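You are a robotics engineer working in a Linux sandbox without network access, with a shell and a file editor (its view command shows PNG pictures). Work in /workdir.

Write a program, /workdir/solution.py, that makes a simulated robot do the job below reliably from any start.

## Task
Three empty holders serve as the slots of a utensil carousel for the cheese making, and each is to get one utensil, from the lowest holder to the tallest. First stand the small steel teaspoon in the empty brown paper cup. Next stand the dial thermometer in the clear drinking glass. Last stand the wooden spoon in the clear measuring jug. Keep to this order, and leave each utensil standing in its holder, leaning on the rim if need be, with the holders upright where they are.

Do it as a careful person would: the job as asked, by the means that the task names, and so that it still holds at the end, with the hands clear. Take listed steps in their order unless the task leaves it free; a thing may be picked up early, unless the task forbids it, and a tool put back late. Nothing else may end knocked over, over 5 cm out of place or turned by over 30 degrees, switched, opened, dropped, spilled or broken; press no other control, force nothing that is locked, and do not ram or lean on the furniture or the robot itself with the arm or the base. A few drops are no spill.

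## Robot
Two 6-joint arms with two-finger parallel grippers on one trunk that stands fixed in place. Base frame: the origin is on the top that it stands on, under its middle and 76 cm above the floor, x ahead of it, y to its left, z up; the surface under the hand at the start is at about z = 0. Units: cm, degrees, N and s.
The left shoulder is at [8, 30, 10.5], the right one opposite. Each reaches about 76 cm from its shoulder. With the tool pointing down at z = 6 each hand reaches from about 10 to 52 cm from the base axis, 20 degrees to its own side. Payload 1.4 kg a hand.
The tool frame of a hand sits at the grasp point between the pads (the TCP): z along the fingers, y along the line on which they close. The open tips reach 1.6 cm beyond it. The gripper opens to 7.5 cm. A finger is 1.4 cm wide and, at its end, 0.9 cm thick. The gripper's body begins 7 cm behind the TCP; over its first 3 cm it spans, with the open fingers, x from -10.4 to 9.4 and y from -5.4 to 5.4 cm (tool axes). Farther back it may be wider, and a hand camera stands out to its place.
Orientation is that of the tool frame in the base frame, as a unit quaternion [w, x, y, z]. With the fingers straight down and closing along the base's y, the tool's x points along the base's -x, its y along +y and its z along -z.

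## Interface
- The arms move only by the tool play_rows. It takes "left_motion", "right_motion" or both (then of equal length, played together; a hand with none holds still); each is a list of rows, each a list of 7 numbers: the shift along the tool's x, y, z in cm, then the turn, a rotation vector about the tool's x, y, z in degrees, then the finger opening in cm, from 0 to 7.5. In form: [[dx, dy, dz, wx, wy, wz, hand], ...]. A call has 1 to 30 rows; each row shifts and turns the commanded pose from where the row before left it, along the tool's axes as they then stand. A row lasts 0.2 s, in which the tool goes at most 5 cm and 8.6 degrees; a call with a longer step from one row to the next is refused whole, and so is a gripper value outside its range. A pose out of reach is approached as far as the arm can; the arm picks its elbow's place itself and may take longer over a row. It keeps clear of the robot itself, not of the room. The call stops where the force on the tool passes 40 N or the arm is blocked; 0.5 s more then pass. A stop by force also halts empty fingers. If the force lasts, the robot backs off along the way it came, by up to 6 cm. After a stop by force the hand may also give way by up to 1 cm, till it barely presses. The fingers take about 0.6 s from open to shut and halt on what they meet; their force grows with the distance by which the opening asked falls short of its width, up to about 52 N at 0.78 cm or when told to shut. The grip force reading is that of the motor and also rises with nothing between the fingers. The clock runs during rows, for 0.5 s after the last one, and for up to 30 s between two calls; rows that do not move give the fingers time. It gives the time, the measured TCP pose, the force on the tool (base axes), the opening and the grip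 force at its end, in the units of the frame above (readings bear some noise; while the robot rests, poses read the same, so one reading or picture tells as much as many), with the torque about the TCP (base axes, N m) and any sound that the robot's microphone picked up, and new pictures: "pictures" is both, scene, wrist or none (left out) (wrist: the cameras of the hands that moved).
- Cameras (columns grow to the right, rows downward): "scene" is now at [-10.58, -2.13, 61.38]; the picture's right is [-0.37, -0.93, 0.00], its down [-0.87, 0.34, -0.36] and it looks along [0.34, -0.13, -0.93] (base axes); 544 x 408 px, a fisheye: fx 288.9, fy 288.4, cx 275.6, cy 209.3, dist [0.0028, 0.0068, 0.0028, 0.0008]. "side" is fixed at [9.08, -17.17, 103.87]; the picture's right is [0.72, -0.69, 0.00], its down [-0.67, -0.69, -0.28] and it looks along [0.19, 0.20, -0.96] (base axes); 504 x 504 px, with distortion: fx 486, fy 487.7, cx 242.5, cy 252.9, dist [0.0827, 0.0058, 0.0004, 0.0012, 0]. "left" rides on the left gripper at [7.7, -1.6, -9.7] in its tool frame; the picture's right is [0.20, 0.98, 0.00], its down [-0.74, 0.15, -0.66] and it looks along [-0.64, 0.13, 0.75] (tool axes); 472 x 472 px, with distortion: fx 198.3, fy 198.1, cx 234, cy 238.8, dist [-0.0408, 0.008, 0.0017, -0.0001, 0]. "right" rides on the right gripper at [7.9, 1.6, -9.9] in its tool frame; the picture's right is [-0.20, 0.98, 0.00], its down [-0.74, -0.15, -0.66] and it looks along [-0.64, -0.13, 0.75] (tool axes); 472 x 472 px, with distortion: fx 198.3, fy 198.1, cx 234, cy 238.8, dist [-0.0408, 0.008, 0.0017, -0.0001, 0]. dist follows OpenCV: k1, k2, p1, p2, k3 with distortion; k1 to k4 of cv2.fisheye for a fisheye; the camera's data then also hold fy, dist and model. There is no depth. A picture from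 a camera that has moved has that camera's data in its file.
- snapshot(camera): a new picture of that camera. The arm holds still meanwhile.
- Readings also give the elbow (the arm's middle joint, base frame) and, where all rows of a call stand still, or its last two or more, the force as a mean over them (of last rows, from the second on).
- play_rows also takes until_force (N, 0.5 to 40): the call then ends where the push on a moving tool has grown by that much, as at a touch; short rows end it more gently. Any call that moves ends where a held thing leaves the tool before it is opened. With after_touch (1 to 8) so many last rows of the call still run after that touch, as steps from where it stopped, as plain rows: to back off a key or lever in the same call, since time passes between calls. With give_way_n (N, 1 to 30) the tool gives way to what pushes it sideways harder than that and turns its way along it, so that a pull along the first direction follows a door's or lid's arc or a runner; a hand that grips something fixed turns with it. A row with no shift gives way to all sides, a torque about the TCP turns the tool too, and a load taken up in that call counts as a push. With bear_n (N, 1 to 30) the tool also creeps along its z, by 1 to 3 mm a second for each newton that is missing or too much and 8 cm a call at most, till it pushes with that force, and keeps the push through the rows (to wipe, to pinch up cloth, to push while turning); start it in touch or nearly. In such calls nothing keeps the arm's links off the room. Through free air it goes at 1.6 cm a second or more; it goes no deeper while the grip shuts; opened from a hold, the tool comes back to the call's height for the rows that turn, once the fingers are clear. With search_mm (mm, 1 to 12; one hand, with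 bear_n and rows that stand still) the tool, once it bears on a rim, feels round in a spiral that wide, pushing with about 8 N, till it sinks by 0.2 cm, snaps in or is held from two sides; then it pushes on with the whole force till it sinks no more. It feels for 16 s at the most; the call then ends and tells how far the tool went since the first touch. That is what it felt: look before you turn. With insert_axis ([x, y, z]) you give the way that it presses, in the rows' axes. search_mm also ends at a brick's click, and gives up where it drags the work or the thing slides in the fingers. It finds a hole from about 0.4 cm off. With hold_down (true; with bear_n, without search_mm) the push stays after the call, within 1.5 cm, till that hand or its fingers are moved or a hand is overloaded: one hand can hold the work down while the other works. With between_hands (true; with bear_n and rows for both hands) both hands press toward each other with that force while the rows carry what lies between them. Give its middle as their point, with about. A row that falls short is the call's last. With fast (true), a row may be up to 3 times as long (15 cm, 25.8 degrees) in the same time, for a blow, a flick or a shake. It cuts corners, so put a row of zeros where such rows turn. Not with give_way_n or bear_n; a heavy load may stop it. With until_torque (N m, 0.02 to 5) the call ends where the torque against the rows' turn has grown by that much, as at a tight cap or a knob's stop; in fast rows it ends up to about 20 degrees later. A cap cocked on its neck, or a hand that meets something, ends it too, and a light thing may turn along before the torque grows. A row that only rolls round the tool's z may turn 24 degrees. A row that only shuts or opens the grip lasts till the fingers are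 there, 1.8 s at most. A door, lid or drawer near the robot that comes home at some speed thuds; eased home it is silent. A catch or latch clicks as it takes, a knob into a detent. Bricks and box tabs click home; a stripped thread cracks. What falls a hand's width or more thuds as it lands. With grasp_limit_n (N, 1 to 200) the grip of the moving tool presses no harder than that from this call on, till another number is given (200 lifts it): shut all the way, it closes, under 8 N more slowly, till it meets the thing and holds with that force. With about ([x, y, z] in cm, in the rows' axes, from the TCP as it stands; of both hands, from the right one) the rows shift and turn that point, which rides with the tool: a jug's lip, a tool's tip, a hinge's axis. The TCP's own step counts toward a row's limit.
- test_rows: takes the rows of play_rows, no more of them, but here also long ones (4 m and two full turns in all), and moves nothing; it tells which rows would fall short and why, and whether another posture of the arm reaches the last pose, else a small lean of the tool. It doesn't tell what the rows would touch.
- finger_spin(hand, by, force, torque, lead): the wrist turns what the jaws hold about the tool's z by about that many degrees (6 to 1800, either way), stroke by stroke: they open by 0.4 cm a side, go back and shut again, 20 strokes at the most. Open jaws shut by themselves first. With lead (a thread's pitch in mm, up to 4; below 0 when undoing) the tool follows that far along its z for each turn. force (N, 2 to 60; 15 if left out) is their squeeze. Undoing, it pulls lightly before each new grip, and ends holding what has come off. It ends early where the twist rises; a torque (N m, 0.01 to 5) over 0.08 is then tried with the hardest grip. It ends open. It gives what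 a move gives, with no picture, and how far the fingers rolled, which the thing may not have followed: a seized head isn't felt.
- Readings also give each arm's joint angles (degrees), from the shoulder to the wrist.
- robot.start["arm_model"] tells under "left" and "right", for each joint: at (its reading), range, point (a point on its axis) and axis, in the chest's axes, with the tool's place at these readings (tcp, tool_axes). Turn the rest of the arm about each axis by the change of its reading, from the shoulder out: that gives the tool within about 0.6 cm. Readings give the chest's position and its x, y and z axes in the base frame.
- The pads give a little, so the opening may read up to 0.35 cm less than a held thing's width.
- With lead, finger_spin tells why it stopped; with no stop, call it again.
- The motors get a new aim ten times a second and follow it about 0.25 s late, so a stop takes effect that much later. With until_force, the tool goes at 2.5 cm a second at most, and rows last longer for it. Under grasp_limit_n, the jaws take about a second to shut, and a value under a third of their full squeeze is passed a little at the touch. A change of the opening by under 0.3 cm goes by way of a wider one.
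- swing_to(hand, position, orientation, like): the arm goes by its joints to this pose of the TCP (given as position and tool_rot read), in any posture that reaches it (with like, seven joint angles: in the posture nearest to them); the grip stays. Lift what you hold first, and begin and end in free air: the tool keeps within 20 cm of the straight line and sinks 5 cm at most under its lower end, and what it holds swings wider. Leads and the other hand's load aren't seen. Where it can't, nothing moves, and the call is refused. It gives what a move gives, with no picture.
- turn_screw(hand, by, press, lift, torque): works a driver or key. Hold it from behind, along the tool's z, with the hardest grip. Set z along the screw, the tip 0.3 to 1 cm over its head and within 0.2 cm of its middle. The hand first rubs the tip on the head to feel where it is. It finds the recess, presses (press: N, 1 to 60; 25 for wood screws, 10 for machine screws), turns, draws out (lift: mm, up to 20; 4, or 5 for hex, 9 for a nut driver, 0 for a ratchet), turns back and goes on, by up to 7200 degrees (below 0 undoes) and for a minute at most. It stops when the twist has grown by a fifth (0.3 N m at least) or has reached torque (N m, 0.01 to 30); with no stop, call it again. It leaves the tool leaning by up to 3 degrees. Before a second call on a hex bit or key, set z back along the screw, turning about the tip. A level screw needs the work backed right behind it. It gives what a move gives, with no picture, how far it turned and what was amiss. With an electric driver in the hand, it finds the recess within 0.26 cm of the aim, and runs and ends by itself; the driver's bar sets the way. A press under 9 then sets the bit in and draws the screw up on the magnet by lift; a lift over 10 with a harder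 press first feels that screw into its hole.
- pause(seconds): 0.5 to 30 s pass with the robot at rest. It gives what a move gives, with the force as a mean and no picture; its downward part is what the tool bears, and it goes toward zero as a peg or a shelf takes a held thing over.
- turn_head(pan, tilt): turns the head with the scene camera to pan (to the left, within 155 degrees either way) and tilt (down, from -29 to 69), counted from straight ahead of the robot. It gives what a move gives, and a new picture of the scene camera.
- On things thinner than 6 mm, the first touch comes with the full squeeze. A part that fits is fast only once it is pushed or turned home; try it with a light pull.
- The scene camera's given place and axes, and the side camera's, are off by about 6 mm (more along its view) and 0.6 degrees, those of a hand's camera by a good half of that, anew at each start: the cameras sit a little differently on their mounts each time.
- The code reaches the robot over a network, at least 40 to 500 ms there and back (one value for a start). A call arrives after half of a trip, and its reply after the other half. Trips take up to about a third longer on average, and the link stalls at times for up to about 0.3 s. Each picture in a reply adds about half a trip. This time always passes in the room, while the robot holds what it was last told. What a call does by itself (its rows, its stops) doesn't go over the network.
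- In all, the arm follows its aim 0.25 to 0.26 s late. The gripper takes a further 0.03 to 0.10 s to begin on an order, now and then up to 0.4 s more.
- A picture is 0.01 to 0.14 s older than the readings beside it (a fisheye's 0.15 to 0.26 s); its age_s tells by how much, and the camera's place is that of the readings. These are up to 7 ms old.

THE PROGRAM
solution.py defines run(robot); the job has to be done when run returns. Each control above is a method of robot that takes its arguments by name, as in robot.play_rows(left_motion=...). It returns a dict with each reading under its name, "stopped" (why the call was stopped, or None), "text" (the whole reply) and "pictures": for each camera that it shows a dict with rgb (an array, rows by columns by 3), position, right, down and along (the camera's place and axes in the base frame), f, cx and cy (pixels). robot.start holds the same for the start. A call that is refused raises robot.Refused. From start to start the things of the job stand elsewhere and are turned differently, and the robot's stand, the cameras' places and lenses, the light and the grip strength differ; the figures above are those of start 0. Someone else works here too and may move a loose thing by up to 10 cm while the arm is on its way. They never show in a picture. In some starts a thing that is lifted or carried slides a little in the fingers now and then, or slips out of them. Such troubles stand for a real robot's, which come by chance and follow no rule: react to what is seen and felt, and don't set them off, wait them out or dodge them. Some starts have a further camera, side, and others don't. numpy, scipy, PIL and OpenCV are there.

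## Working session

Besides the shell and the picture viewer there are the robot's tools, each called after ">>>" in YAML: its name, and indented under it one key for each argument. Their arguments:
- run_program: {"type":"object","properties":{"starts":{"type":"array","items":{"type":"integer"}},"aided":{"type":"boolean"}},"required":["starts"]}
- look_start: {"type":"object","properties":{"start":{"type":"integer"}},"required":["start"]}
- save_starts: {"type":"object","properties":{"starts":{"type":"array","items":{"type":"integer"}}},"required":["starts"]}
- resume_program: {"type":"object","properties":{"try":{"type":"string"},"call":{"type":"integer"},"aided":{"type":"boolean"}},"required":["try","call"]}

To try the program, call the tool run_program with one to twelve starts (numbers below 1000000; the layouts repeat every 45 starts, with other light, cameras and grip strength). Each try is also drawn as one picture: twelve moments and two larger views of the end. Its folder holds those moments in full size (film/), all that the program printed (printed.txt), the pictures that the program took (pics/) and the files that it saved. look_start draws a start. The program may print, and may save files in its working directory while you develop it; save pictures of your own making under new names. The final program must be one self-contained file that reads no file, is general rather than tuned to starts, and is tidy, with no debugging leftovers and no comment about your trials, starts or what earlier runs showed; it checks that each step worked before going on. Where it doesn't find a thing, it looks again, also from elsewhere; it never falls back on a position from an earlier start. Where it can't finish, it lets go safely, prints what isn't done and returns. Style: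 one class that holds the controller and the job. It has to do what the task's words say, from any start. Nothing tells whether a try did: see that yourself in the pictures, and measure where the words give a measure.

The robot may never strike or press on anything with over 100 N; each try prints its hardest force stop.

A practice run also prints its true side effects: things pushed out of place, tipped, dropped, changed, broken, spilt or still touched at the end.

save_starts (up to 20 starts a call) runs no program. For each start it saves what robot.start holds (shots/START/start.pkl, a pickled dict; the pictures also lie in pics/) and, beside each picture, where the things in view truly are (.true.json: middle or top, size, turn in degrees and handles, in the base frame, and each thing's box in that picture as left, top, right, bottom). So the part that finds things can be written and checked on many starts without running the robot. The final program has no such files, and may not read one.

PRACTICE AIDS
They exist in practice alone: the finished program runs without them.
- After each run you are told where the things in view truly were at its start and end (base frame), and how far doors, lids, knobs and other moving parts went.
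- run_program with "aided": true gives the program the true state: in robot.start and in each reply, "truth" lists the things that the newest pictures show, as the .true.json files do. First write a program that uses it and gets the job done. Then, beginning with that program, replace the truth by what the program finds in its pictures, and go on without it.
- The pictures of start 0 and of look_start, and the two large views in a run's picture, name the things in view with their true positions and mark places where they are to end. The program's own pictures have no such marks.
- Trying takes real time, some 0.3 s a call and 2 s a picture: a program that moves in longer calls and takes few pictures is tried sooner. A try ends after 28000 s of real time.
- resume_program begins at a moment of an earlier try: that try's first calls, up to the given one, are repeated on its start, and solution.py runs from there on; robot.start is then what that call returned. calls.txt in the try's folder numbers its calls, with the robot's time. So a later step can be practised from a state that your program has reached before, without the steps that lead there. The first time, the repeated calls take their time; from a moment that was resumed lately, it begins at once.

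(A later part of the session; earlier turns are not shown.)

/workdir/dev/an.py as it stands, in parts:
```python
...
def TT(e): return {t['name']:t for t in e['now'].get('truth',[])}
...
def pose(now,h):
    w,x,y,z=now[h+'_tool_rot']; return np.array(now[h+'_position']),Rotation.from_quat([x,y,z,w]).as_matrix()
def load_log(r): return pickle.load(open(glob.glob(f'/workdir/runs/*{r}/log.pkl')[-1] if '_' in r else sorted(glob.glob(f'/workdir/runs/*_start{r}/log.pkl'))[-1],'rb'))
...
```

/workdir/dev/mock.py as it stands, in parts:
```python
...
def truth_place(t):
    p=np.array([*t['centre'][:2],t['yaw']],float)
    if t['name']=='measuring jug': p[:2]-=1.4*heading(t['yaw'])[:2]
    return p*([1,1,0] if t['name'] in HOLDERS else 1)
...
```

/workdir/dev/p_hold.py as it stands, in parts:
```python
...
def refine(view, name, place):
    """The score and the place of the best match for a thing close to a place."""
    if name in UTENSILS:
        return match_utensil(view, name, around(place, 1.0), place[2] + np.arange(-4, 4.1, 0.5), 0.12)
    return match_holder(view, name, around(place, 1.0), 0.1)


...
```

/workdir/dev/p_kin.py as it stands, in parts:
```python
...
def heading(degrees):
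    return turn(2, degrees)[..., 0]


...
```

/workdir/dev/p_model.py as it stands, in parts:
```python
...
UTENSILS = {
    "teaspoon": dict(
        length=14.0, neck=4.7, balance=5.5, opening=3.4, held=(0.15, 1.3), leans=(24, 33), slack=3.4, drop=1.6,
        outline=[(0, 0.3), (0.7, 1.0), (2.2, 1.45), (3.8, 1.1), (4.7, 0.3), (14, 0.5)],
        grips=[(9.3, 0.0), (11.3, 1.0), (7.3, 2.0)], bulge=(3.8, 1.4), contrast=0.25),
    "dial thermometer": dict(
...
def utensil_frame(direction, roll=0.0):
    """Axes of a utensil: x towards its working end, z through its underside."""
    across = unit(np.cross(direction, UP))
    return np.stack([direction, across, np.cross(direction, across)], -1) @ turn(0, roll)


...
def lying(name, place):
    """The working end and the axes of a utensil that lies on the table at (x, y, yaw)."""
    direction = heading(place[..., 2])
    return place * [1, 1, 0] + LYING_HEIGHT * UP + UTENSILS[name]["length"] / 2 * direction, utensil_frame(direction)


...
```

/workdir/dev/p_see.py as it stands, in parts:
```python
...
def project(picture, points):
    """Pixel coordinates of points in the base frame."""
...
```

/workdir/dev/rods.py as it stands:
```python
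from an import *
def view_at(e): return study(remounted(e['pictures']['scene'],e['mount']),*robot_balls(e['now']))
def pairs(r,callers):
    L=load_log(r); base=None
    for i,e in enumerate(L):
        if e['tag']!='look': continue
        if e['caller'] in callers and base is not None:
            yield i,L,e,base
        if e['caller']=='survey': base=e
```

>>> run_program:
  starts: [106,107,108,109,110,111,112,113]
  aided: true

```text
start 106: the program ran to its end; ended at 417 s after 156 calls; force stops 0; side effects: none; picture: runs/021_start106/film.png
truly, at the start (base frame, cm): teaspoon middle [23.0, -17.2, 0.7], turned -45.0 degrees; paper cup middle [37.0, -13.0, 4.0], turned -90.0 degrees; dial thermometer middle [38.5, 4.6, 0.6], turned -90.0 degrees; drinking glass middle [51.7, 3.1, 5.6], turned -5.0 degrees; wooden spoon middle [24.2, 15.3, 0.8], turned 57.0 degrees; measuring jug middle [48.0, 18.5, 7.3], turned -90.0 degrees; paper cup of salt middle [38.1, -29.7, 4.0], turned 10.0 degrees; dough scraper middle [52.7, -22.4, 0.6], turned 90.0 degrees; hob plus button middle [45.6, -47.7, 3.8], slid to -0.0 (shut 0.0, open 0.2); steel dish middle [32.7, -46.5, 1.6], turned -90.0 degrees; ricotta basket middle [52.0, 43.5, 3.6], turned -90.0 degrees; hob minus button middle [49.6, -47.7, 3.8], slid to -0.0 (shut 0.0, open 0.2); dough scraper middle [51.1, -18.2, 0.9], turned -93.0 degrees; skimmer middle [33.8, -59.6, 2.0], turned -86.0 degrees; ricotta basket middle [65.0, 44.0, 3.6], turned -73.0 degrees; hob power button middle [64.0, -47.7, 3.8], slid to -0.0 (shut 0.0, open 0.2)
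truly, at the end (base frame, cm): teaspoon middle [36.4, -14.5, 5.6], turned 100.0 degrees; paper cup middle [36.8, -13.1, 4.0], turned -89.0 degrees; dial thermometer middle [55.5, 4.7, 11.0], turned -161.0 degrees; drinking glass middle [51.7, 3.1, 5.6], turned -5.0 degrees; wooden spoon middle [49.0, 16.3, 13.0], turned 100.0 degrees; measuring jug middle [48.0, 18.5, 7.3], turned -90.0 degrees
truly, parts that move: hob plus button slides from 0 (shut) to 2 (open) mm: -0 at the start, -0 to -0 on the way, -0 at the end; hob minus button slides from 0 (shut) to 2 (open) mm: -0 at the start, -0 to -0 on the way, -0 at the end; hob power button slides from 0 (shut) to 2 (open) mm: -0 at the start, -0 to -0 on the way, -0 at the end; dial turns from 0 (shut) to 355 (open) degrees: 0 at the start, 0 to 0 on the way, 0 at the end
disturbed 152.3 ['pape', 'drin', 'meas', 'teas'] [0.03 0.04 0.09 0.56]
clock 416.5 cpu 131

start 107: the program ran to its end; ended at 297 s after 106 calls; force stops 0; side effects: none; picture: runs/021_start107/film.png
truly, at the start (base frame, cm): teaspoon middle [17.5, -14.6, 0.7], turned -98.0 degrees; paper cup middle [37.0, -13.0, 4.0], turned -90.0 degrees; dial thermometer middle [38.5, 4.6, 0.6], turned -90.0 degrees; drinking glass middle [50.4, -3.0, 5.6], turned -73.0 degrees; wooden spoon middle [17.8, 9.5, 0.8], turned -92.0 degrees; measuring jug middle [50.5, 23.3, 7.3], turned -79.0 degrees; paper cup of salt middle [38.1, -29.7, 4.0], turned 10.0 degrees; dough scraper middle [52.7, -22.4, 0.6], turned 90.0 degrees; hob plus button middle [45.6, -47.7, 3.8], slid to -0.0 (shut 0.0, open 0.2); steel dish middle [32.7, -46.5, 1.6], turned -90.0 degrees; hob minus button middle [49.6, -47.7, 3.8], slid to -0.0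 (shut 0.0, open 0.2); dough scraper middle [51.1, -18.2, 0.9], turned -93.0 degrees; ricotta basket middle [52.0, 43.5, 3.6], turned -90.0 degrees; skimmer middle [33.8, -59.6, 2.0], turned -86.0 degrees; hob power button middle [64.0, -47.7, 3.8], slid to -0.0 (shut 0.0, open 0.2); egg middle [71.1, -31.5, 3.3], turned 23.0 degrees
truly, at the end (base frame, cm): teaspoon middle [37.3, -11.8, 5.6], turned -101.0 degrees; paper cup middle [37.0, -13.0, 4.0], turned -90.0 degrees; dial thermometer middle [46.9, -4.9, 11.1], turned 31.0 degrees; drinking glass middle [50.4, -3.0, 5.6], turned -73.0 degrees; wooden spoon middle [49.6, 20.9, 12.9], turned 77.0 degrees; measuring jug middle [50.5, 23.3, 7.3], turned -79.0 degrees
truly, parts that move: hob plus button slides from 0 (shut) to 2 (open) mm: -0 at the start, -0 to -0 on the way, -0 at the end; hob minus button slides from 0 (shut) to 2 (open) mm: -0 at the start, -0 to -0 on the way, -0 at the end; hob power button slides from 0 (shut) to 2 (open) mm: -0 at the start, -0 to -0 on the way, -0 at the end
STOP 67.3 None teaspoon 0.0
STOP 68.4 stopped in row 1 (right hand): the held thing left the tool; the commanded pose is now the measured one None 0.0
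clock 296.6 cpu 95

start 108: the program ran to its end; ended at 397 s after 158 calls; force stops 1, the hardest at 40 N; side effects: none; picture: runs/021_start108/film.png
truly, at the start (base frame, cm): teaspoon middle [22.4, -30.1, 0.7], turned 59.0 degrees; paper cup middle [37.0, -23.0, 4.0], turned -90.0 degrees; dial thermometer middle [31.8, 19.8, 0.6], turned 83.0 degrees; drinking glass middle [44.8, -8.6, 5.6], turned -60.0 degrees; wooden spoon middle [17.8, 9.4, 0.8], turned 109.0 degrees; measuring jug middle [48.1, 15.0, 7.3], turned -154.0 degrees; paper cup of salt middle [38.1, -39.7, 4.0], turned 10.0 degrees; ricotta basket middle [52.0, 33.5, 3.6], turned -90.0 degrees; dough scraper middle [51.1, -28.2, 0.9], turned -93.0 degrees; dough scraper middle [52.7, -32.4, 0.6], turned 90.0 degrees; ladle middle [31.5, 57.0, 4.4], turned -88.0 degrees; ricotta basket middle [65.0, 34.0, 3.6], turned -73.0 degrees; hob plus button middle [45.6, -57.7, 3.8], slid to -0.0 (shut 0.0, open 0.2); steel dish middle [32.7, -56.5, 1.6], turned -90.0 degrees; hob minus button middle [49.6, -57.7, 3.8], slid to -0.0 (shut 0.0, open 0.2); colander middle [57.0, 55.0, 6.3], turned -70.0 degrees
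truly, at the end (base frame, cm): teaspoon middle [36.8, -24.2, 5.6], turned 93.0 degrees; paper cup middle [37.0, -23.0, 4.0], turned -90.0 degrees; dial thermometer middle [48.7, -9.1, 11.1], turned 171.0 degrees; drinking glass middle [44.8, -8.6, 5.6], turned -60.0 degrees; wooden spoon middle [51.1, 12.2, 12.9], turned 120.0 degrees; measuring jug middle [48.1, 15.0, 7.3], turned -154.0 degrees
truly, parts that move: hob plus button slides from 0 (shut) to 2 (open) mm: -0 at the start, -0 to -0 on the way, -0 at the end; hob minus button slides from 0 (shut) to 2 (open) mm: -0 at the start, -0 to -0 on the way, -0 at the end
STOP 61.8 stopped in row 1 (right hand): the force on the tool passed its limit at 40 N (the readings are from after the stop); the commanded pose is now the measured one None 0.7
STOP 126.5 None teaspoon 0.01
STOP 127.6 stopped in row 2 (left hand): the held thing left the tool; the commanded pose is now the measured one None 0.01
STOP 230.8 None dial thermometer 0.0
STOP 231.7 stopped in row 1 (left hand): the held thing left the tool; the commanded pose is now the measured one None 0.0
STOP 275.4 None dial thermometer 0.0
STOP 276.5 stopped in row 3 (left hand): the held thing left the tool; the commanded pose is now the measured one None 0.0
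clock 396.6 cpu 127

start 109: the program ran to its end; ended at 212 s after 87 calls; force stops 0; side effects: none; picture: runs/021_start109/film.png
truly, at the start (base frame, cm): teaspoon middle [21.0, -5.0, 0.7], turned -140.0 degrees; paper cup middle [32.0, -18.0, 4.0], turned -90.0 degrees; dial thermometer middle [33.5, -0.4, 0.6], turned -90.0 degrees; drinking glass middle [48.6, -9.5, 5.6], turned -94.0 degrees; wooden spoon middle [11.2, 12.4, 0.8], turned 173.0 degrees; measuring jug middle [45.1, 23.2, 7.3], turned 175.0 degrees; paper cup of salt middle [33.1, -34.7, 4.0], turned 10.0 degrees; dough scraper middle [47.7, -27.4, 0.6], turned 90.0 degrees; dough scraper middle [46.1, -23.2, 0.9], turned -93.0 degrees; ricotta basket middle [47.0, 38.5, 3.6], turned -90.0 degrees; hob plus button middle [40.6, -52.7, 3.8], slid to -0.0 (shut 0.0, open 0.2); hob minus button middle [44.6, -52.7, 3.8], slid to -0.0 (shut 0.0, open 0.2); ladle middle [26.5, 62.0, 4.4], turned -88.0 degrees; steel dish middle [27.7, -51.5, 1.6], turned -90.0 degrees; egg middle [66.1, -36.5, 3.3], turned 23.0 degrees; paper cup of eggs middle [68.3, -37.8, 3.7], turned -70.0 degrees
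truly, at the end (base frame, cm): teaspoon middle [31.4, -19.3, 5.6], turned 41.0 degrees; paper cup middle [32.0, -18.0, 4.0], turned -90.0 degrees; dial thermometer middle [51.5, -6.9, 11.2], turned -130.0 degrees; drinking glass middle [48.6, -9.5, 5.6], turned -94.0 degrees; wooden spoon middle [47.8, 19.4, 12.9], turned 107.0 degrees; measuring jug middle [45.1, 23.2, 7.3], turned 175.0 degrees
truly, parts that move: hob plus button slides from 0 (shut) to 2 (open) mm: -0 at the start, -0 to -0 on the way, -0 at the end; hob minus button slides from 0 (shut) to 2 (open) mm: -0 at the start, -0 to -0 on the way, -0 at the end; dial turns from 0 (shut) to 355 (open) degrees: 0 at the start, 0 to 0 on the way, 0 at the end
clock 212.2 cpu 80

start 110: the program ran to its end; ended at 164 s after 64 calls; force stops 1, the hardest at 40 N; side effects: none; picture: runs/021_start110/film.png
truly, at the start (base frame, cm): teaspoon middle [16.1, -3.2, 0.7], turned 88.0 degrees; paper cup middle [37.0, -13.0, 4.0], turned -90.0 degrees; dial thermometer middle [37.8, 18.1, 0.6], turned 88.0 degrees; drinking glass middle [48.2, 2.7, 5.6], turned -105.0 degrees; wooden spoon middle [23.9, 23.1, 0.8], turned 106.0 degrees; measuring jug middle [51.0, 19.9, 7.3], turned -76.0 degrees; paper cup of salt middle [38.1, -29.7, 4.0], turned 10.0 degrees; dough scraper middle [52.7, -22.4, 0.6], turned 90.0 degrees; ricotta basket middle [52.0, 43.5, 3.6], turned -90.0 degrees; hob plus button middle [45.6, -47.7, 3.8], slid to -0.0 (shut 0.0, open 0.2); steel dish middle [32.7, -46.5, 1.6], turned -90.0 degrees; hob minus button middle [49.6, -47.7, 3.8], slid to -0.0 (shut 0.0, open 0.2); dough scraper middle [51.1, -18.2, 0.9], turned -93.0 degrees; ricotta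 basket middle [65.0, 44.0, 3.6], turned -73.0 degrees; skimmer middle [33.8, -59.6, 2.0], turned -86.0 degrees; ladle middle [31.5, 67.0, 4.4], turned -88.0 degrees
truly, at the end (base frame, cm): teaspoon middle [20.6, 33.2, 1.2], turned 13.0 degrees; paper cup middle [37.0, -13.0, 4.0], turned -90.0 degrees; dial thermometer middle [37.8, 18.1, 0.6], turned 88.0 degrees; drinking glass middle [48.2, 2.7, 5.6], turned -105.0 degrees; wooden spoon middle [25.0, 23.8, 0.8], turned 117.0 degrees; measuring jug middle [51.0, 19.9, 7.3], turned -76.0 degrees
truly, parts that move: hob plus button slides from 0 (shut) to 2 (open) mm: -0 at the start, -0 to -0 on the way, -0 at the end; hob minus button slides from 0 (shut) to 2 (open) mm: -0 at the start, -0 to -0 on the way, -0 at the end
STOP 58.7 None teaspoon 0.14
STOP 156.9 stopped in row 1 (left hand): the force on the tool passed its limit at 40 N (the readings are from after the stop); the commanded pose is now the measured one None 0.97
STOP 159.8 stopped in row 6 (left hand): the held thing left the tool; the commanded pose is now the measured one teaspoon 0.0
Stopped: no hand can bring the teaspoon into the paper cup.
Not done: the teaspoon does not stand in the paper cup.
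Not done: the dial thermometer does not stand in the drinking glass.
Not done: the wooden spoon does not stand in the measuring jug.
clock 164.4 cpu 77

start 111: the program ran to its end; ended at 335 s after 137 calls; force stops 0; side effects: none; picture: runs/021_start111/film.png
truly, at the start (base frame, cm): teaspoon middle [21.7, -38.5, 0.7], turned -158.0 degrees; paper cup middle [37.0, -33.0, 4.0], turned -90.0 degrees; dial thermometer middle [38.5, -15.4, 0.6], turned -90.0 degrees; drinking glass middle [52.2, -24.9, 5.6], turned 94.0 degrees; wooden spoon middle [20.2, -6.6, 0.8], turned 45.0 degrees; measuring jug middle [49.8, 1.5, 7.3], turned 93.0 degrees; ladle middle [31.5, 47.0, 4.4], turned -88.0 degrees; ricotta basket middle [52.0, 23.5, 3.6], turned -90.0 degrees; steel dish middle [32.7, -66.5, 1.6], turned -90.0 degrees; paper cup of salt middle [38.1, -49.7, 4.0], turned 10.0 degrees; colander middle [57.0, 45.0, 6.3], turned -70.0 degrees; ricotta basket middle [65.0, 24.0, 3.6], turned -73.0 degrees; skimmer middle [33.8, -79.6, 2.0], turned -86.0 degrees; hob plus button middle [45.6, -67.7, 3.8], slid to -0.0 (shut 0.0, open 0.2); cheesecloth middle [10.1, 47.9, 0.0]; hob minus button middle [49.6, -67.7, 3.8], slid to -0.0 (shut 0.0, open 0.2)
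truly, at the end (base frame, cm): teaspoon middle [37.5, -31.8, 5.6], turned -94.0 degrees; paper cup middle [37.0, -33.0, 4.0], turned -90.0 degrees; dial thermometer middle [55.0, -22.1, 11.2], turned -137.0 degrees; drinking glass middle [52.2, -24.9, 5.6], turned 94.0 degrees; wooden spoon middle [50.3, -4.4, 12.5], turned 89.0 degrees; measuring jug middle [49.8, 1.5, 7.3], turned 93.0 degrees
truly, parts that move: hob plus button slides from 0 (shut) to 2 (open) mm: -0 at the start, -0 to -0 on the way, -0 at the end; hob minus button slides from 0 (shut) to 2 (open) mm: -0 at the start, -0 to -0 on the way, -0 at the end
disturbed 83.2 ['pape', 'drin', 'meas', 'teas'] [0.2  0.16 0.03 0.61]
clock 335.0 cpu 121

start 112: the program ran to its end; ended at 176 s after 70 calls; force stops 0; side effects: teaspoon is still touched; picture: runs/021_start112/film.png
truly, at the start (base frame, cm): teaspoon middle [14.2, -5.0, 0.7], turned 132.0 degrees; paper cup middle [32.0, -18.0, 4.0], turned -90.0 degrees; dial thermometer middle [33.5, -0.4, 0.6], turned -90.0 degrees; drinking glass middle [46.4, -6.5, 5.6], turned 40.0 degrees; wooden spoon middle [20.2, 21.4, 0.8], turned 96.0 degrees; measuring jug middle [46.2, 12.4, 7.3], turned 104.0 degrees; paper cup of salt middle [33.1, -34.7, 4.0], turned 10.0 degrees; ricotta basket middle [47.0, 38.5, 3.6], turned -90.0 degrees; dough scraper middle [47.7, -27.4, 0.6], turned 90.0 degrees; dough scraper middle [46.1, -23.2, 0.9], turned -93.0 degrees; ricotta basket middle [60.0, 39.0, 3.6], turned -73.0 degrees; hob plus button middle [40.6, -52.7, 3.8], slid to -0.0 (shut 0.0, open 0.2); hob minus button middle [44.6, -52.7, 3.8], slid to -0.0 (shut 0.0, open 0.2); steel dish middle [27.7, -51.5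, 1.6], turned -90.0 degrees; egg middle [66.1, -36.5, 3.3], turned 23.0 degrees; ladle middle [26.5, 62.0, 4.4], turned -88.0 degrees
truly, at the end (base frame, cm): teaspoon middle [32.7, -32.0, 51.1], turned 6.0 degrees; paper cup middle [32.0, -18.0, 4.0], turned -90.0 degrees; dial thermometer middle [33.5, -0.4, 0.6], turned -90.0 degrees; drinking glass middle [46.4, -6.5, 5.6], turned 40.0 degrees; wooden spoon middle [20.2, 21.4, 0.8], turned 96.0 degrees; measuring jug middle [46.2, 12.4, 7.3], turned 104.0 degrees
truly, parts that move: hob plus button slides from 0 (shut) to 2 (open) mm: -0 at the start, -0 to -0 on the way, -0 at the end; hob minus button slides from 0 (shut) to 2 (open) mm: -0 at the start, -0 to -0 on the way, -0 at the end
disturbed 55.6 ['teas'] [0.68]
STOP 131.1 None teaspoon 0.15
Stopped: the teaspoon is nowhere to be seen.
Not done: the teaspoon does not stand in the paper cup.
Not done: the dial thermometer does not stand in the drinking glass.
Not done: the wooden spoon does not stand in the measuring jug.
clock 176.1 cpu 69

start 113: the program ran to its end; ended at 231 s after 86 calls; force stops 0; side effects: none; picture: runs/021_start113/film.png
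truly, at the start (base frame, cm): teaspoon middle [19.6, -44.0, 0.7], turned -156.0 degrees; paper cup middle [37.0, -33.0, 4.0], turned -90.0 degrees; dial thermometer middle [38.5, -15.4, 0.6], turned -90.0 degrees; drinking glass middle [47.9, -14.7, 5.6], turned 1.0 degrees; wooden spoon middle [17.4, -7.1, 0.8], turned 107.0 degrees; measuring jug middle [45.7, 7.4, 7.3], turned -157.0 degrees; ladle middle [31.5, 47.0, 4.4], turned -88.0 degrees; ricotta basket middle [52.0, 23.5, 3.6], turned -90.0 degrees; steel dish middle [32.7, -66.5, 1.6], turned -90.0 degrees; paper cup of salt middle [38.1, -49.7, 4.0], turned 10.0 degrees; colander middle [57.0, 45.0, 6.3], turned -70.0 degrees; ricotta basket middle [65.0, 24.0, 3.6], turned -73.0 degrees; skimmer middle [33.8, -79.6, 2.0], turned -86.0 degrees; hob plus button middle [45.6, -67.7, 3.8], slid to -0.0 (shut 0.0, open 0.2); hob minus button middle [49.6, -67.7, 3.8], slid to -0.0 (shut 0.0, open 0.2); cheesecloth middle [10.1, 47.9, 0.0]
truly, at the end (base frame, cm): teaspoon middle [38.1, -32.4, 5.6], turned -162.0 degrees; paper cup middle [37.0, -33.0, 4.0], turned -90.0 degrees; dial thermometer middle [50.5, -11.8, 11.2], turned -129.0 degrees; drinking glass middle [47.9, -14.7, 5.6], turned 2.0 degrees; wooden spoon middle [45.8, 4.4, 12.9], turned 64.0 degrees; measuring jug middle [45.7, 7.4, 7.3], turned -157.0 degrees
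truly, parts that move: hob plus button slides from 0 (shut) to 2 (open) mm: -0 at the start, -0 to -0 on the way, -0 at the end; hob minus button slides from 0 (shut) to 2 (open) mm: -0 at the start, -0 to -0 on the way, -0 at the end; hob power button slides from 0 (shut) to 2 (open) mm: -0 at the start, -0 to -0 on the way, -0 at the end
clock 230.3 cpu 82
```

```bash
cd /workdir/dev; export OMP_NUM_THREADS=1 OPENBLAS_NUM_THREADS=1; python an3.py 106 107 108 109 110 111 112 113
```

```text
== 106
 32s c0.2 LU0.28
 65s c3.6 GRIP l teas w0.79 z0.7 ST-0.0
 133s c1.0 ALARM79:come,teas0.56
 163s c1.0 ALARM93:come,teas0.60 GRIP l teas w0.63 z0.7 i0.0 S2.0[-2.3,-4]e1.7 S1.6[0.0,-0]e1.7 IN0.2 ST3.6
 225s c4.1 GRIP l dial w0.24 z0.2 ST-1.0 f165:tea0.61
 294s c0.7 GRIP l dial w0.22 z-0.0 i0.5 S9.6[1.0,-0]e0.8 IN0.2 ST11.4 f204:dia0.58
 352s c0.6 GRIP l wood w1.03 z0.3 i0.3 S13.4[0.3,2]e0.7 S12.8[0.0,-0]e0.8 IN0.0 ST15.7 {'come': 0.6, 'pick': 0.07, 'aim': 0.33, 'set_': 0.08}
== 107
 32s c0.2 GRIP r teas w0.53 z0.1 MISS0.5 MISS13.2 ST-0.0
 74s c0.2 GRIP r teas w0.56 z0.1 i0.0 S4.0[-0.1,6]e0.5 IN0.0 ST4.4
 138s c2.0 GRIP l dial w0.26 z-0.1 i1.0 S6.7[0.3,7]e0.5 S6.9[0.2,3]e0.5 IN-0.0 ST2.7
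 216s c2.2 GRIP l wood w1.05 z0.2 i1.0 S12.0[0.2,3]e0.3 S12.2[-0.3,-0]e0.3 IN0.1 ST12.7 {'come': 0.37, 'pick': 0.05, 'aim': 0.2, 'set_': 0.18}
== 108
 31s c4.0 GRIP r teas w0.7 z-0.0 ST-0.0
 92s c0.0 GRIP l teas w0.62 z0.5 MISS0.2 MISS12.8 ST-0.0
 135s c0.0 GRIP l teas w0.6 z0.5 i0.0 S2.3[-0.6,4]e0.4 IN0.0 ST2.5
 196s c0.6 GRIP l dial w0.23 z-0.1 MISS0.6 MISS13.5 ST-0.7
 238s c0.6 GRIP l dial w0.2 z-0.1 MISS0.5 MISS12.6 ST-0.7
 282s c0.6 GRIP l dial w0.23 z-0.1 i0.4 S10.4[-0.6,4]e0.4 IN0.4 ST10.8
 339s c0.8 GRIP l wood w1.09 z0.3 i0.1 S11.9[-0.2,-2]e0.7 IN-0.1 ST16.2 {'come': 0.35, 'pick': 0.06, 'aim': 0.16, 'set_': 0.1}
== 109
 30s c0.2 GRIP l teas w0.65 z0.3 i0.0 S2.2[-0.5,6]e0.9 S1.6[0.1,0]e0.9 IN0.3 ST2.4
 93s c0.1 GRIP r dial w0.23 z0.2 i0.0 S8.7[0.0,1]e0.4 IN-0.0 ST9.3
 150s c0.6 GRIP l wood w1.02 z0.1 i0.3 S13.4[-0.1,1]e0.5 IN-0.0 ST13.6 {'come': 0.28, 'pick': 0.07, 'aim': 0.13, 'set_': 0.07}
== 110
 30s c0.2 GRIP l teas w0.47 z0.1 MISS0.8 ST-0.0 f45:tea0.62 f52:tea0.75 OFF52:tea
 103s c8.2 LU0.20 f66:tea0.75
 128s c10.8 GRIP l teas w0.97 z0.7 MISS7.9 ST-0.0 f93:tea0.76 f95:woo0.72
 164s cinf {'come': 0.15, 'pick': 0.17}
== 111 f11:tea0.71 f17:tea0.58 f21:tea0.62
 65s c4.0 ALARM36:come,teas0.61
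 92s c7.4 GRIP r teas w0.73 z-0.0 i0.4 S3.6[-0.2,6]e0.3 S3.0[-0.0,0]e0.3 IN0.1 ST2.7
 152s c3.4 GRIP l dial w0.22 z0.7 ST-1.2
 213s c0.2 GRIP r dial w0.23 z-0.0 i0.0 S9.8[-0.0,-1]e0.1 IN0.0 ST7.6
 272s c0.7 GRIP l wood w0.99 z0.7 i0.5 S13.7[0.1,1]e0.3 IN-0.0 ST15.7 {'come': 0.61, 'pick': 0.06, 'aim': 0.12, 'set_': 0.14}
== 112
 29s c0.2 LU0.44 ALARM32:pick,teas0.68 f38:tea0.65 f42:tea0.63 f44:tea0.62 f46:tea0.66 f48:tea0.68 f49:tea0.75
 102s c1.5 GRIP r teas w0.16 z0.1 MISS1.8 ST-0.0 f86:tea0.58 {'come': 0.35, 'pick': 0.68}
== 113 f7:tea0.74 OFF7:tea f14:tea0.71
 33s c2.8 GRIP r teas w0.63 z0.1 i0.8 S3.2[0.6,9]e0.8 i2.8 S3.1[-0.1,1]e1.0 IN-0.1 ST2.5
 97s c1.3 GRIP r dial w0.21 z0.1 i0.0 S8.8[-0.1,1]e0.6 IN0.3 ST9.6
 161s c2.0 GRIP l wood w1.02 z0.6 i1.8 S13.4[-0.4,1]e0.6 IN0.1 ST12.0 {'come': 0.21, 'pick': 0.03, 'aim': 0.11, 'set_': 0.14}
```

```bash
cd /workdir/dev; cat > an4.py <<'E'
from an import *
# per grip: tool pose, true pose of the utensil, width, forces
for r in sys.argv[1:]:
    L=load_log(r); T={}
    for i,e in enumerate(L):
        T=dict(T,**TT(e))
        if e['tag']=='gripped':
            h=e['hand']; now=e['now']; p,R=pose(now,h); t=T[e['name']]; U=utensil_frame(heading(t['yaw']))
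            prev=[x for x in L[:i] if x['tag']=='slide' and x['force']][-1]['now']
            nxt=[x for x in L[i:] if x['tag']=='slide'][:2]
            rel=(p-np.array(t['centre']))@U; Rr=U.T@R
            print(r,'%.0f'%now['clock'],h[0],e['name'][:4],'w',now[h+'_grip_width'],'->',[x['now'][h+'_grip_width'] for x in nxt],'d%.1f lat%.1f z%.2f(%.2f)'%(UTENSILS[e['name']]['length']/2-rel[0],rel[1],p[2],e['target'][2]),'touch z%.2f'%prev[h+'_position'][2],
              'side%+d tilt%.0f ytilt%.1f'%(np.sign(Rr[0,0]),np.degrees(np.arcsin(Rr[0,2])),np.degrees(np.arcsin(R[2,1]))),'F',np.array(prev[h+'_contact_force']),np.array(now[h+'_contact_force']),'g',now[h+'_grip_force'],'xy',p[:2])
E
python an4.py 106 107 108 109 110 111 112 113 101 102 103 104 105
```

```text
106 101 l teas w 0.79 -> [0.79, 0.79] d11.6 lat-1.2 z2.32(1.60) touch z2.44 side-1 tilt-0 ytilt1.0 F [-0.3  0.6  1.5] [ 0.9 -0.5  6.5] g 52.6 xy [12.6 -9.4]
106 194 l teas w 0.63 -> [0.62, 0.62] d9.1 lat-0.4 z2.34(1.60) touch z2.44 side+1 tilt0 ytilt-1.7 F [ 0.4 -2.5  0.9] [-1.6 -2.7  6.7] g 52.9 xy [ 16.8 -11.3]
106 264 l dial w 0.24 -> [0.24, 0.24] d17.6 lat-0.3 z1.78(1.60) touch z1.90 side-1 tilt-0 ytilt-1.5 F [-2.9  1.7 -0.2] [-1.2 -0.6  6. ] g 53.1 xy [38.2  9.9]
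106 326 l dial w 0.22 -> [0.22, 0.22] d17.3 lat0.1 z1.56(1.60) touch z1.68 side+1 tilt1 ytilt1.1 F [-2.7  2.8  0.5] [0.5 0.8 9. ] g 53.2 xy [29.3  4.3]
106 386 l wood w 1.03 -> [1.03, 1.03] d18.2 lat0.1 z1.99(1.70) touch z2.13 side+1 tilt10 ytilt-1.9 F [-0.4 -0.8  2. ] [-3.  -2.8 12.8] g 52.8 xy [22.2 12.8]
107 66 r teas w 0.53 -> [0.0, 0.0] d9.4 lat0.6 z1.75(1.60) touch z1.86 side+1 tilt-0 ytilt1.1 F [0.5 0.6 1.5] [-0.5  3.7 13.2] g 50.2 xy [ 16.6 -12.1]
107 109 r teas w 0.56 -> [0.55, 0.55] d9.4 lat0.4 z1.73(1.60) touch z1.83 side+1 tilt-0 ytilt0.7 F [1.4 0.4 1.6] [-0.5  2.7 12.7] g 50.1 xy [ 18.3 -12. ]
107 176 l dial w 0.26 -> [0.26, 0.26] d17.9 lat0.3 z1.65(1.74) touch z1.82 side-1 tilt20 ytilt-2.7 F [-3.2  1.5  0.6] [-1.2 -0.4  9.4] g 49.8 xy [36.9 10.2]
107 259 l wood w 1.05 -> [1.05, 1.05] d22.3 lat-0.4 z1.93(1.74) touch z2.08 side+1 tilt21 ytilt1.4 F [-1.6  0.6 -0.4] [-1.6  2.3  7.9] g 50.2 xy [17.5 16.6]
108 62 r teas w 0.7 -> [0.59, 0.56] d9.2 lat0.2 z1.69(1.70) touch z1.72 side-1 tilt10 ytilt0.4 F [0.7 0.  2.6] [-0.7  0.3  2.1] g 26.5 xy [ 21.2 -31.9]
108 125 l teas w 0.62 -> [0.01, 0.01] d9.6 lat-0.0 z2.08(1.60) touch z2.18 side+1 tilt0 ytilt1.1 F [-1.7  4.2 -0.4] [-0.6  1.6  4. ] g 56.0 xy [ 16.5 -14.9]
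108 168 l teas w 0.6 -> [0.6, 0.6] d9.5 lat-0.1 z2.12(1.60) touch z2.21 side+1 tilt0 ytilt1.1 F [-0.2 -2.5  4.1] [ 0.  -2.4  4.7] g 55.8 xy [ 15.8 -14.8]
108 229 l dial w 0.23 -> [0.0, 0.0] d17.2 lat-0.2 z1.54(1.60) touch z1.56 side+1 tilt0 ytilt-0.1 F [ 0.6 -0.2  1.8] [-0.7 -1.6 12. ] g 55.5 xy [30.9 15. ]
108 274 l dial w 0.2 -> [0.0, 0.0] d17.3 lat-0.1 z1.51(1.60) touch z1.58 side+1 tilt-0 ytilt0.1 F [-3.8  1.3 -0.8] [-0.1 -2.8 11.9] g 55.4 xy [30.9 15.2]
108 313 l dial w 0.23 -> [0.23, 0.23] d17.3 lat-0.2 z1.51(1.60) touch z1.55 side+1 tilt0 ytilt0.1 F [-0.1  0.8  1.5] [-2.2  0.4 10.8] g 56.4 xy [30.9 16.2]
108 371 l wood w 1.09 -> [1.09, 1.09] d21.2 lat-0.3 z1.95(1.70) touch z2.06 side+1 tilt10 ytilt-1.8 F [-0.7  0.9  1.3] [-2.3  0.   5.7] g 55.9 xy [18.4  3. ]
109 58 l teas w 0.65 -> [0.65, 0.65] d9.3 lat-0.3 z1.87(1.60) touch z1.96 side+1 tilt0 ytilt-0.4 F [-2.7  2.6  0.3] [ 0.1 -0.4  7. ] g 52.7 xy [23.2 -3.9]
109 126 r dial w 0.23 -> [0.23, 0.23] d17.3 lat0.4 z1.81(1.60) touch z2.06 side+1 tilt-0 ytilt-1.3 F [-3.1 -4.6 -0.2] [-1.9 -3.5  3.7] g 52.6 xy [33.6  4.7]
109 187 l wood w 1.02 -> [1.0, 1.0] d18.3 lat-0.4 z1.83(1.70) touch z1.95 side+1 tilt10 ytilt0.3 F [0.5 0.4 0.7] [ 2.2  0.4 12. ] g 53.4 xy [14.5 11.8]
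110 57 l teas w 0.47 -> [0.14, 0.14] d9.1 lat-0.4 z1.73(1.60) touch z1.86 side+1 tilt0 ytilt-0.8 F [0.4 2.1 1.4] [-0.9  0.5  7.2] g 52.1 xy [14.8 -5.2]
110 157 l teas w 0.97 -> [0.64, 0.0] d11.0 lat-0.1 z2.29(1.60) touch z2.12 side-1 tilt-1 ytilt-0.2 F [ 0.8 -0.2  0. ] [-0.3 -0.8  2.8] g 0.0 xy [19.4 29.5]
111 122 r teas w 0.73 -> [0.16, 0.16] d11.5 lat0.0 z1.69(1.71) touch z1.78 side+1 tilt-12 ytilt0.4 F [2.7 0.3 1.8] [ 0.3 -0.1 17.4] g 53.7 xy [ 25.1 -27.4]
111 187 l dial w 0.22 -> [0.22, 0.22] d17.8 lat0.4 z2.40(1.74) touch z2.55 side-1 tilt20 ytilt1.0 F [-4.1  4.6 -1.2] [0.5 0.1 4.9] g 54.2 xy [38.9 -9.9]
111 248 r dial w 0.23 -> [0.23, 0.23] d17.3 lat0.2 z1.58(1.60) touch z1.66 side+1 tilt-0 ytilt0.4 F [-1.5 -1.8  1.1] [ 0.1  0.8 11.2] g 54.5 xy [ 29.8 -15.2]
111 309 l wood w 0.99 -> [0.99, 0.99] d18.5 lat0.3 z2.39(1.70) touch z2.50 side+1 tilt11 ytilt1.5 F [-1.3  0.5  2.3] [-0.6 -2.1  5. ] g 54.0 xy [ 18.7 -10.1]
112 130 r teas w 0.16 -> [0.15, 0.15] d9.4 lat-0.2 z1.82(1.74) touch z1.89 side+1 tilt21 ytilt-1.1 F [ 2.  -0.4 -0.9] [-0.2 -2.2  6.5] g 59.2 xy [ 8.  -2.9]
113 66 r teas w 0.63 -> [0.63, 0.63] d9.3 lat0.3 z1.70(1.60) touch z1.76 side+1 tilt0 ytilt1.2 F [ 1.3 -0.9  1.9] [ 1.7  0.8 12.7] g 58.9 xy [ 21.5 -42.6]
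113 133 r dial w 0.21 -> [0.21, 0.21] d17.2 lat-0.1 z1.73(1.60) touch z1.90 side+1 tilt0 ytilt1.5 F [-4.1 -3.5 -0.6] [-3.4 -1.2  3.7] g 58.8 xy [ 38.3 -10.5]
113 201 l wood w 1.02 -> [1.01, 1.01] d18.3 lat-1.0 z2.24(1.60) touch z2.49 side+1 tilt0 ytilt-0.3 F [-1.8  6.  -0.4] [ 2.  -5.5  4.7] g 58.5 xy [ 16.7 -10.7]
101 53 l teas w 0.55 -> [0.55, 0.55] d9.2 lat0.9 z2.28(1.71) touch z2.47 side-1 tilt-12 ytilt-0.3 F [-2.7  5.9  0.2] [ 3.4 -5.   3.5] g 56.5 xy [ 18.4 -21.5]
101 108 l teas w 0.16 -> [0.16, 0.16] d9.6 lat0.8 z2.36(1.60) touch z2.52 side+1 tilt-0 ytilt1.7 F [-0.2  3.3 -0.8] [0.  2.4 2.1] g 57.2 xy [ 14.3 -12.2]
101 166 r dial w 0.23 -> [0.23, 0.23] d17.3 lat0.3 z1.98(1.60) touch z2.11 side+1 tilt-0 ytilt1.3 F [-2.  -3.4 -0.9] [-1.9 -2.9  3.6] g 56.6 xy [24.1  6. ]
101 303 r wood w 1.07 -> [1.07, 1.07] d21.7 lat-0.5 z2.59(1.70) touch z2.77 side-1 tilt10 ytilt-0.1 F [-0.9 -5.2 -0.3] [1.3 5.5 1.3] g 57.1 xy [12.1 17.5]
101 366 l wood w 1.02 -> [1.02, 1.02] d21.8 lat0.4 z2.06(1.70) touch z2.17 side+1 tilt10 ytilt0.7 F [-1.7  2.1  0.1] [-0.9  0.8  4.1] g 56.7 xy [21.8  7.8]
102 50 r teas w 0.67 -> [0.67, 0.67] d9.6 lat-0.3 z1.98(1.70) touch z2.09 side+1 tilt10 ytilt1.5 F [0.1 0.6 2.1] [-3.   1.7  8.1] g 54.9 xy [ 17.9 -15.2]
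102 103 l dial w 0.0 -> [3.39, 3.39] d17.6 lat-0.3 z2.26(1.70) touch z2.20 side+1 tilt11 ytilt0.5 F [-1.1  1.   0.2] [-0.9 -0.7  5.4] g 41.5 xy [36.5 20.4]
102 142 l dial w 0.01 -> [3.4, 3.4] d17.8 lat-0.3 z2.24(1.70) touch z2.19 side+1 tilt10 ytilt0.4 F [-0.4  0.2  1.7] [ 2.5 -2.2  7.7] g 41.9 xy [37.6 20.4]
102 181 l dial w 0.0 -> [3.39, 3.39] d17.5 lat-0.3 z2.29(1.70) touch z2.22 side+1 tilt11 ytilt0.5 F [-0.7  0.1  1.4] [-1.6 -0.9  5.9] g 42.8 xy [38.6 20.6]
102 221 l dial w 0.03 -> [3.39, 3.39] d17.6 lat-0.1 z2.30(1.70) touch z2.20 side+1 tilt11 ytilt0.9 F [-1.7  0.8  0.5] [-1.   0.8  5.5] g 42.2 xy [39.7 20.2]
102 264 l dial w 0.21 -> [0.21, 0.21] d15.5 lat-0.3 z1.77(1.74) touch z1.90 side+1 tilt21 ytilt0.9 F [ 1.3 -2.3  1.1] [ 1.7 -2.   3.5] g 55.4 xy [40.4 22.3]
102 331 l wood w 1.04 -> [1.04, 1.04] d18.8 lat-0.2 z1.78(1.70) touch z1.84 side+1 tilt10 ytilt-0.4 F [ 0.1  0.4 -0.5] [2.  1.2 6.5] g 54.8 xy [25.8 19.9]
103 46 l teas w 0.58 -> [0.58, 0.58] d8.9 lat-0.5 z2.14(1.71) touch z2.26 side+1 tilt-12 ytilt-0.7 F [-1.7  3.3 -1.2] [-0.2 -1.2  3.4] g 56.2 xy [23.7 -5.3]
103 102 l dial w 0.21 -> [0.21, 0.21] d17.5 lat0.1 z1.69(1.70) touch z1.77 side-1 tilt10 ytilt-0.3 F [-0.4  0.6  1. ] [ 0.9 -1.7  7. ] g 56.3 xy [38.1  9.8]
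103 155 r dial w 0.24 -> [0.24, 0.24] d17.3 lat0.8 z1.76(1.60) touch z1.79 side+1 tilt-0 ytilt-0.2 F [-1.4 -0.2  1.7] [-0.1  3.1  6.5] g 56.2 xy [19.8 -9.5]
103 234 l wood w 1.03 -> [1.03, 1.03] d18.5 lat-0.4 z1.77(1.70) touch z1.86 side+1 tilt10 ytilt-0.7 F [-1.6  1.1  1.2] [-0.3 -1.3  3.4] g 55.2 xy [21.8 14.4]
104 72 r teas w 0.51 -> [0.5, 0.5] d9.1 lat0.6 z1.92(1.71) touch z1.99 side+1 tilt-12 ytilt-0.5 F [1.1 1.6 3.5] [ 0.1  0.6 12.2] g 58.9 xy [ 24.5 -23.5]
104 121 l dial w 0.21 -> [0.21, 0.21] d17.7 lat0.0 z2.13(1.74) touch z2.18 side-1 tilt20 ytilt1.9 F [-0.4  0.6  2.5] [ 3.  -1.7  3.3] g 59.1 xy [39.4  9.9]
104 178 l wood w 1.02 -> [1.02, 1.02] d19.5 lat1.2 z2.58(1.74) touch z2.63 side-1 tilt30 ytilt-1.3 F [ 0.7 -2.   2.1] [-1.8  0.2 11.5] g 59.2 xy [16.2 12.5]
105 57 r teas w 0.61 -> [0.61, 0.61] d9.6 lat1.1 z1.84(1.70) touch z1.89 side+1 tilt10 ytilt1.1 F [-0.8 -2.  -1.2] [2.3 3.8 3.7] g 55.7 xy [22.8  1.7]
105 124 l dial w 0.27 -> [0.27, 0.27] d17.6 lat0.3 z1.85(1.70) touch z1.95 side-1 tilt10 ytilt0.9 F [-1.   0.8  1.3] [ 1.7 -0.9  5. ] g 54.8 xy [38.9  9.9]
105 190 r dial w 0.24 -> [0.24, 0.24] d17.4 lat0.7 z1.78(1.60) touch z1.87 side+1 tilt0 ytilt-0.6 F [-2.3 -2.2 -0.2] [-0.2  1.   4. ] g 54.7 xy [24.4 -4.6]
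105 254 l wood w 1.03 -> [1.03, 1.01] d19.4 lat1.1 z2.33(1.74) touch z2.38 side-1 tilt30 ytilt0.3 F [-1.9 -1.2  6. ] [-1.   0.9  1.3] g 55.0 xy [14.6 16.1]
105 336 l wood w 0.99 -> [0.99, 0.99] d18.2 lat-0.3 z1.86(1.70) touch z1.96 side+1 tilt10 ytilt1.2 F [-1.7  1.1  1.5] [ 0.4 -1.   2.9] g 55.0 xy [27.3  6.2]
```

```bash
cd /workdir/dev; cat > v8.py <<'E'
from rods import *
# crops round the true place of a utensil at given find entries: START:index ...
from PIL import Image
tiles=[]
for a in sys.argv[1:]:
    r,i=a.split(':'); i=int(i); L=load_log(r); T={}
    for e in L[:i+1]: T=dict(T,**TT(e))
    f=L[i]; e=[x for x in L[:i] if x['tag']=='look'][-1]; v=view_at(e); n=f['name']
    c=project(v,np.array(T[n]['centre'],float)); S=5; H=45 if n=='teaspoon' else 70; S=400//(2*H)+1
    img=v['rgb'].copy().astype(float); img[v['shown']==0]*=[1,0.6,0.6]
    M=np.float32([[S,0,200-S*c[0]],[0,S,200-S*c[1]]]); im=cv2.warpAffine(np.uint8(img),M,(400,400),flags=cv2.INTER_CUBIC)
    end,ax=lying(n,f['place'])
    for k,q in enumerate((end,end-ax[:,0]*UTENSILS[n]['length'])):
        p=project(v,q)*S+M[:,2]; cv2.circle(im,tuple(np.int32(p).tolist()),4,(0,255,0) if k==0 else (0,0,255),1)
    cv2.putText(im,'%s %.2f true %.2f'%(a,f['score'],refine(v,n,truth_place(T[n]))[0]),(4,16),0,0.55,(255,255,0),2); tiles.append(im)
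while len(tiles)%4: tiles.append(tiles[0]*0)
Image.fromarray(np.vstack([np.hstack(tiles[k:k+4]) for k in range(0,len(tiles),4)])).save('/tmp/v8.png')
E
python v8.py 111:11 111:17 111:21 113:7 112:38 112:42 112:46 112:48
```

```text
(no output)
```

View /tmp/v8.png

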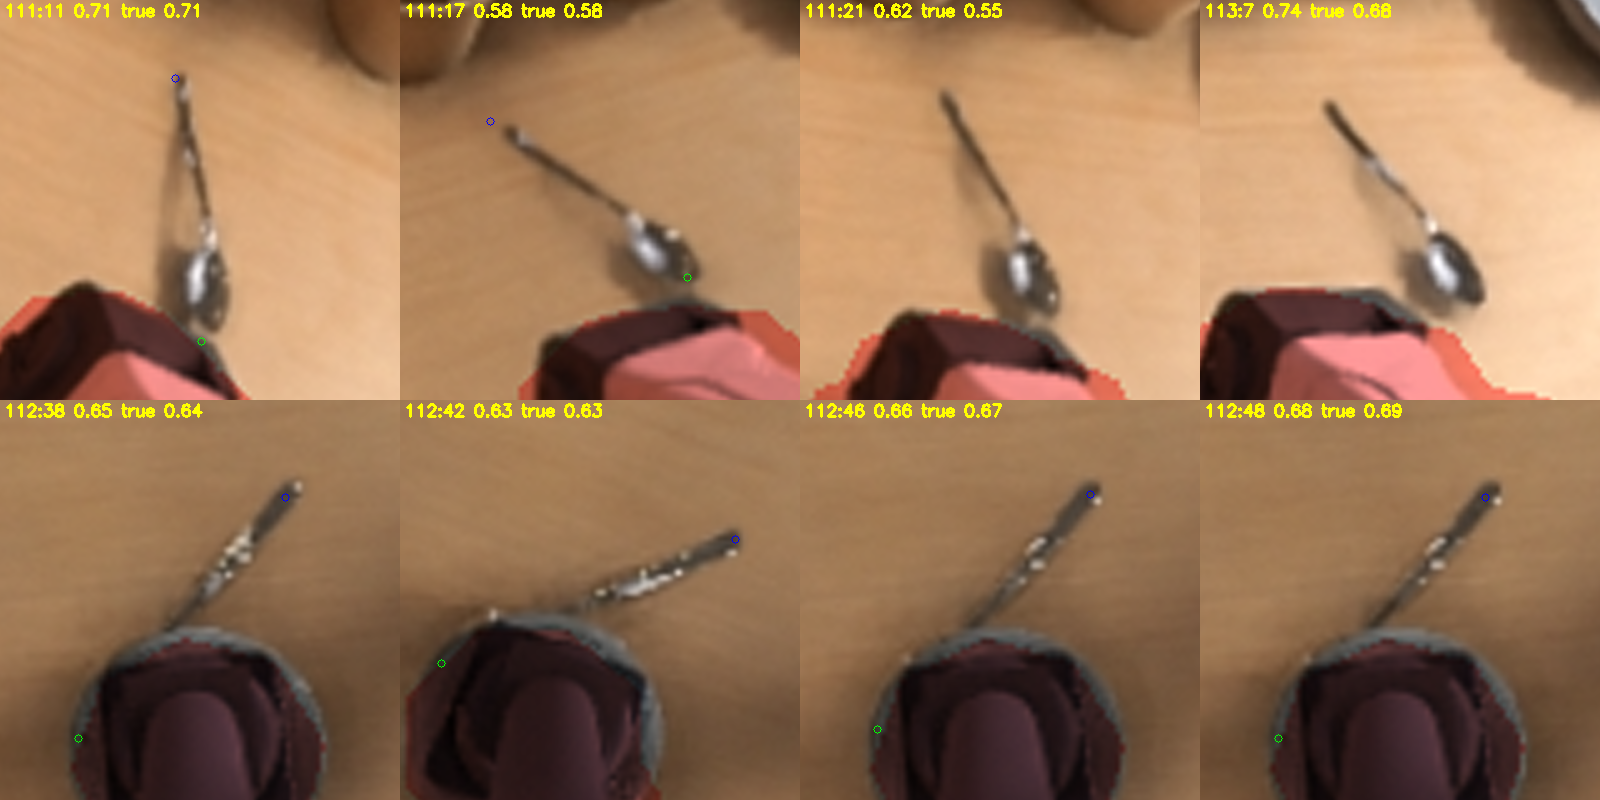

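```bash
cd /workdir/dev; sed -i 's/c=project(v,np.array(T\[n\]\[.centre.\],float));/c=project(v,f["place"]*[1,1,0]) if os.environ.get("AT") else project(v,np.array(T[n]["centre"],float));/' v8.py; AT=1 python v8.py 111:21 113:7 106:165 110:45 110:52 112:86 110:93 106:204; cat fit.py | head -60; ls -la feat.pkl mine.pkl cand.pkl
```

```text
import pickle,numpy as np,sys
from scipy.optimize import minimize
np.set_printoptions(precision=2,suppress=True,linewidth=220)
keys,D=pickle.load(open('feat.pkl','rb'))
def fit(name,use,show=True):
    X=np.array([r[3] for r in D[name]],float); y=np.array([r[1] for r in D[name]])
    M=np.array([[k in u for k in keys] for u in use],float).T; X=X@M
    sd=X.std(0); Z=np.c_[X/sd,np.ones(len(X))]; s=np.where(y,1,-1); wt=np.where(y,5,1)
    f=lambda w:(wt*np.maximum(1-s*(Z@w),0)**2).sum()+5*(w[:-1]**2).sum()
    r=minimize(f,np.zeros(Z.shape[1])); w=r.x; sc=Z@w
    print(name,'loss %.1f'%r.fun,'true',np.percentile(sc[y],[0,3,50]),'false',np.sort(sc[~y])[::-1][[0,3,10]],'b %.2f'%w[-1])
    print('    ',' '.join(f'{"+".join(u)}:{a:.1f}({b:.1f})' for u,a,b in zip(use,w[:-1]/sd,w)))
    if show:
        print('    low',[(D[name][i][0],round(sc[i],1)) for i in np.where(y)[0][np.argsort(sc[y])[:4]]],'high',[(D[name][i][0],np.round(D[name][i][2]).astype(int).tolist()) for i in np.where(~y)[0][np.argsort(-sc[~y])[:4]]])
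if __name__=='__main__':
  for name in D:
    X=np.array([r[3] for r in D[name]]); y=np.array([r[1] for r in D[name]])
    print(' '.join(f'{k}:{m:.2f}±{s:.2f}' for k,m,s in zip(keys,X[y].mean(0),X[y].std(0))))
    fit(name,[[k] for k in keys])
-rw-r--r-- 1 agent agent  798873 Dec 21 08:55 cand.pkl
-rw-r--r-- 1 agent agent 2384940 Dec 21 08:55 feat.pkl
-rw-r--r-- 1 agent agent 1214899 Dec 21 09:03 mine.pkl
```

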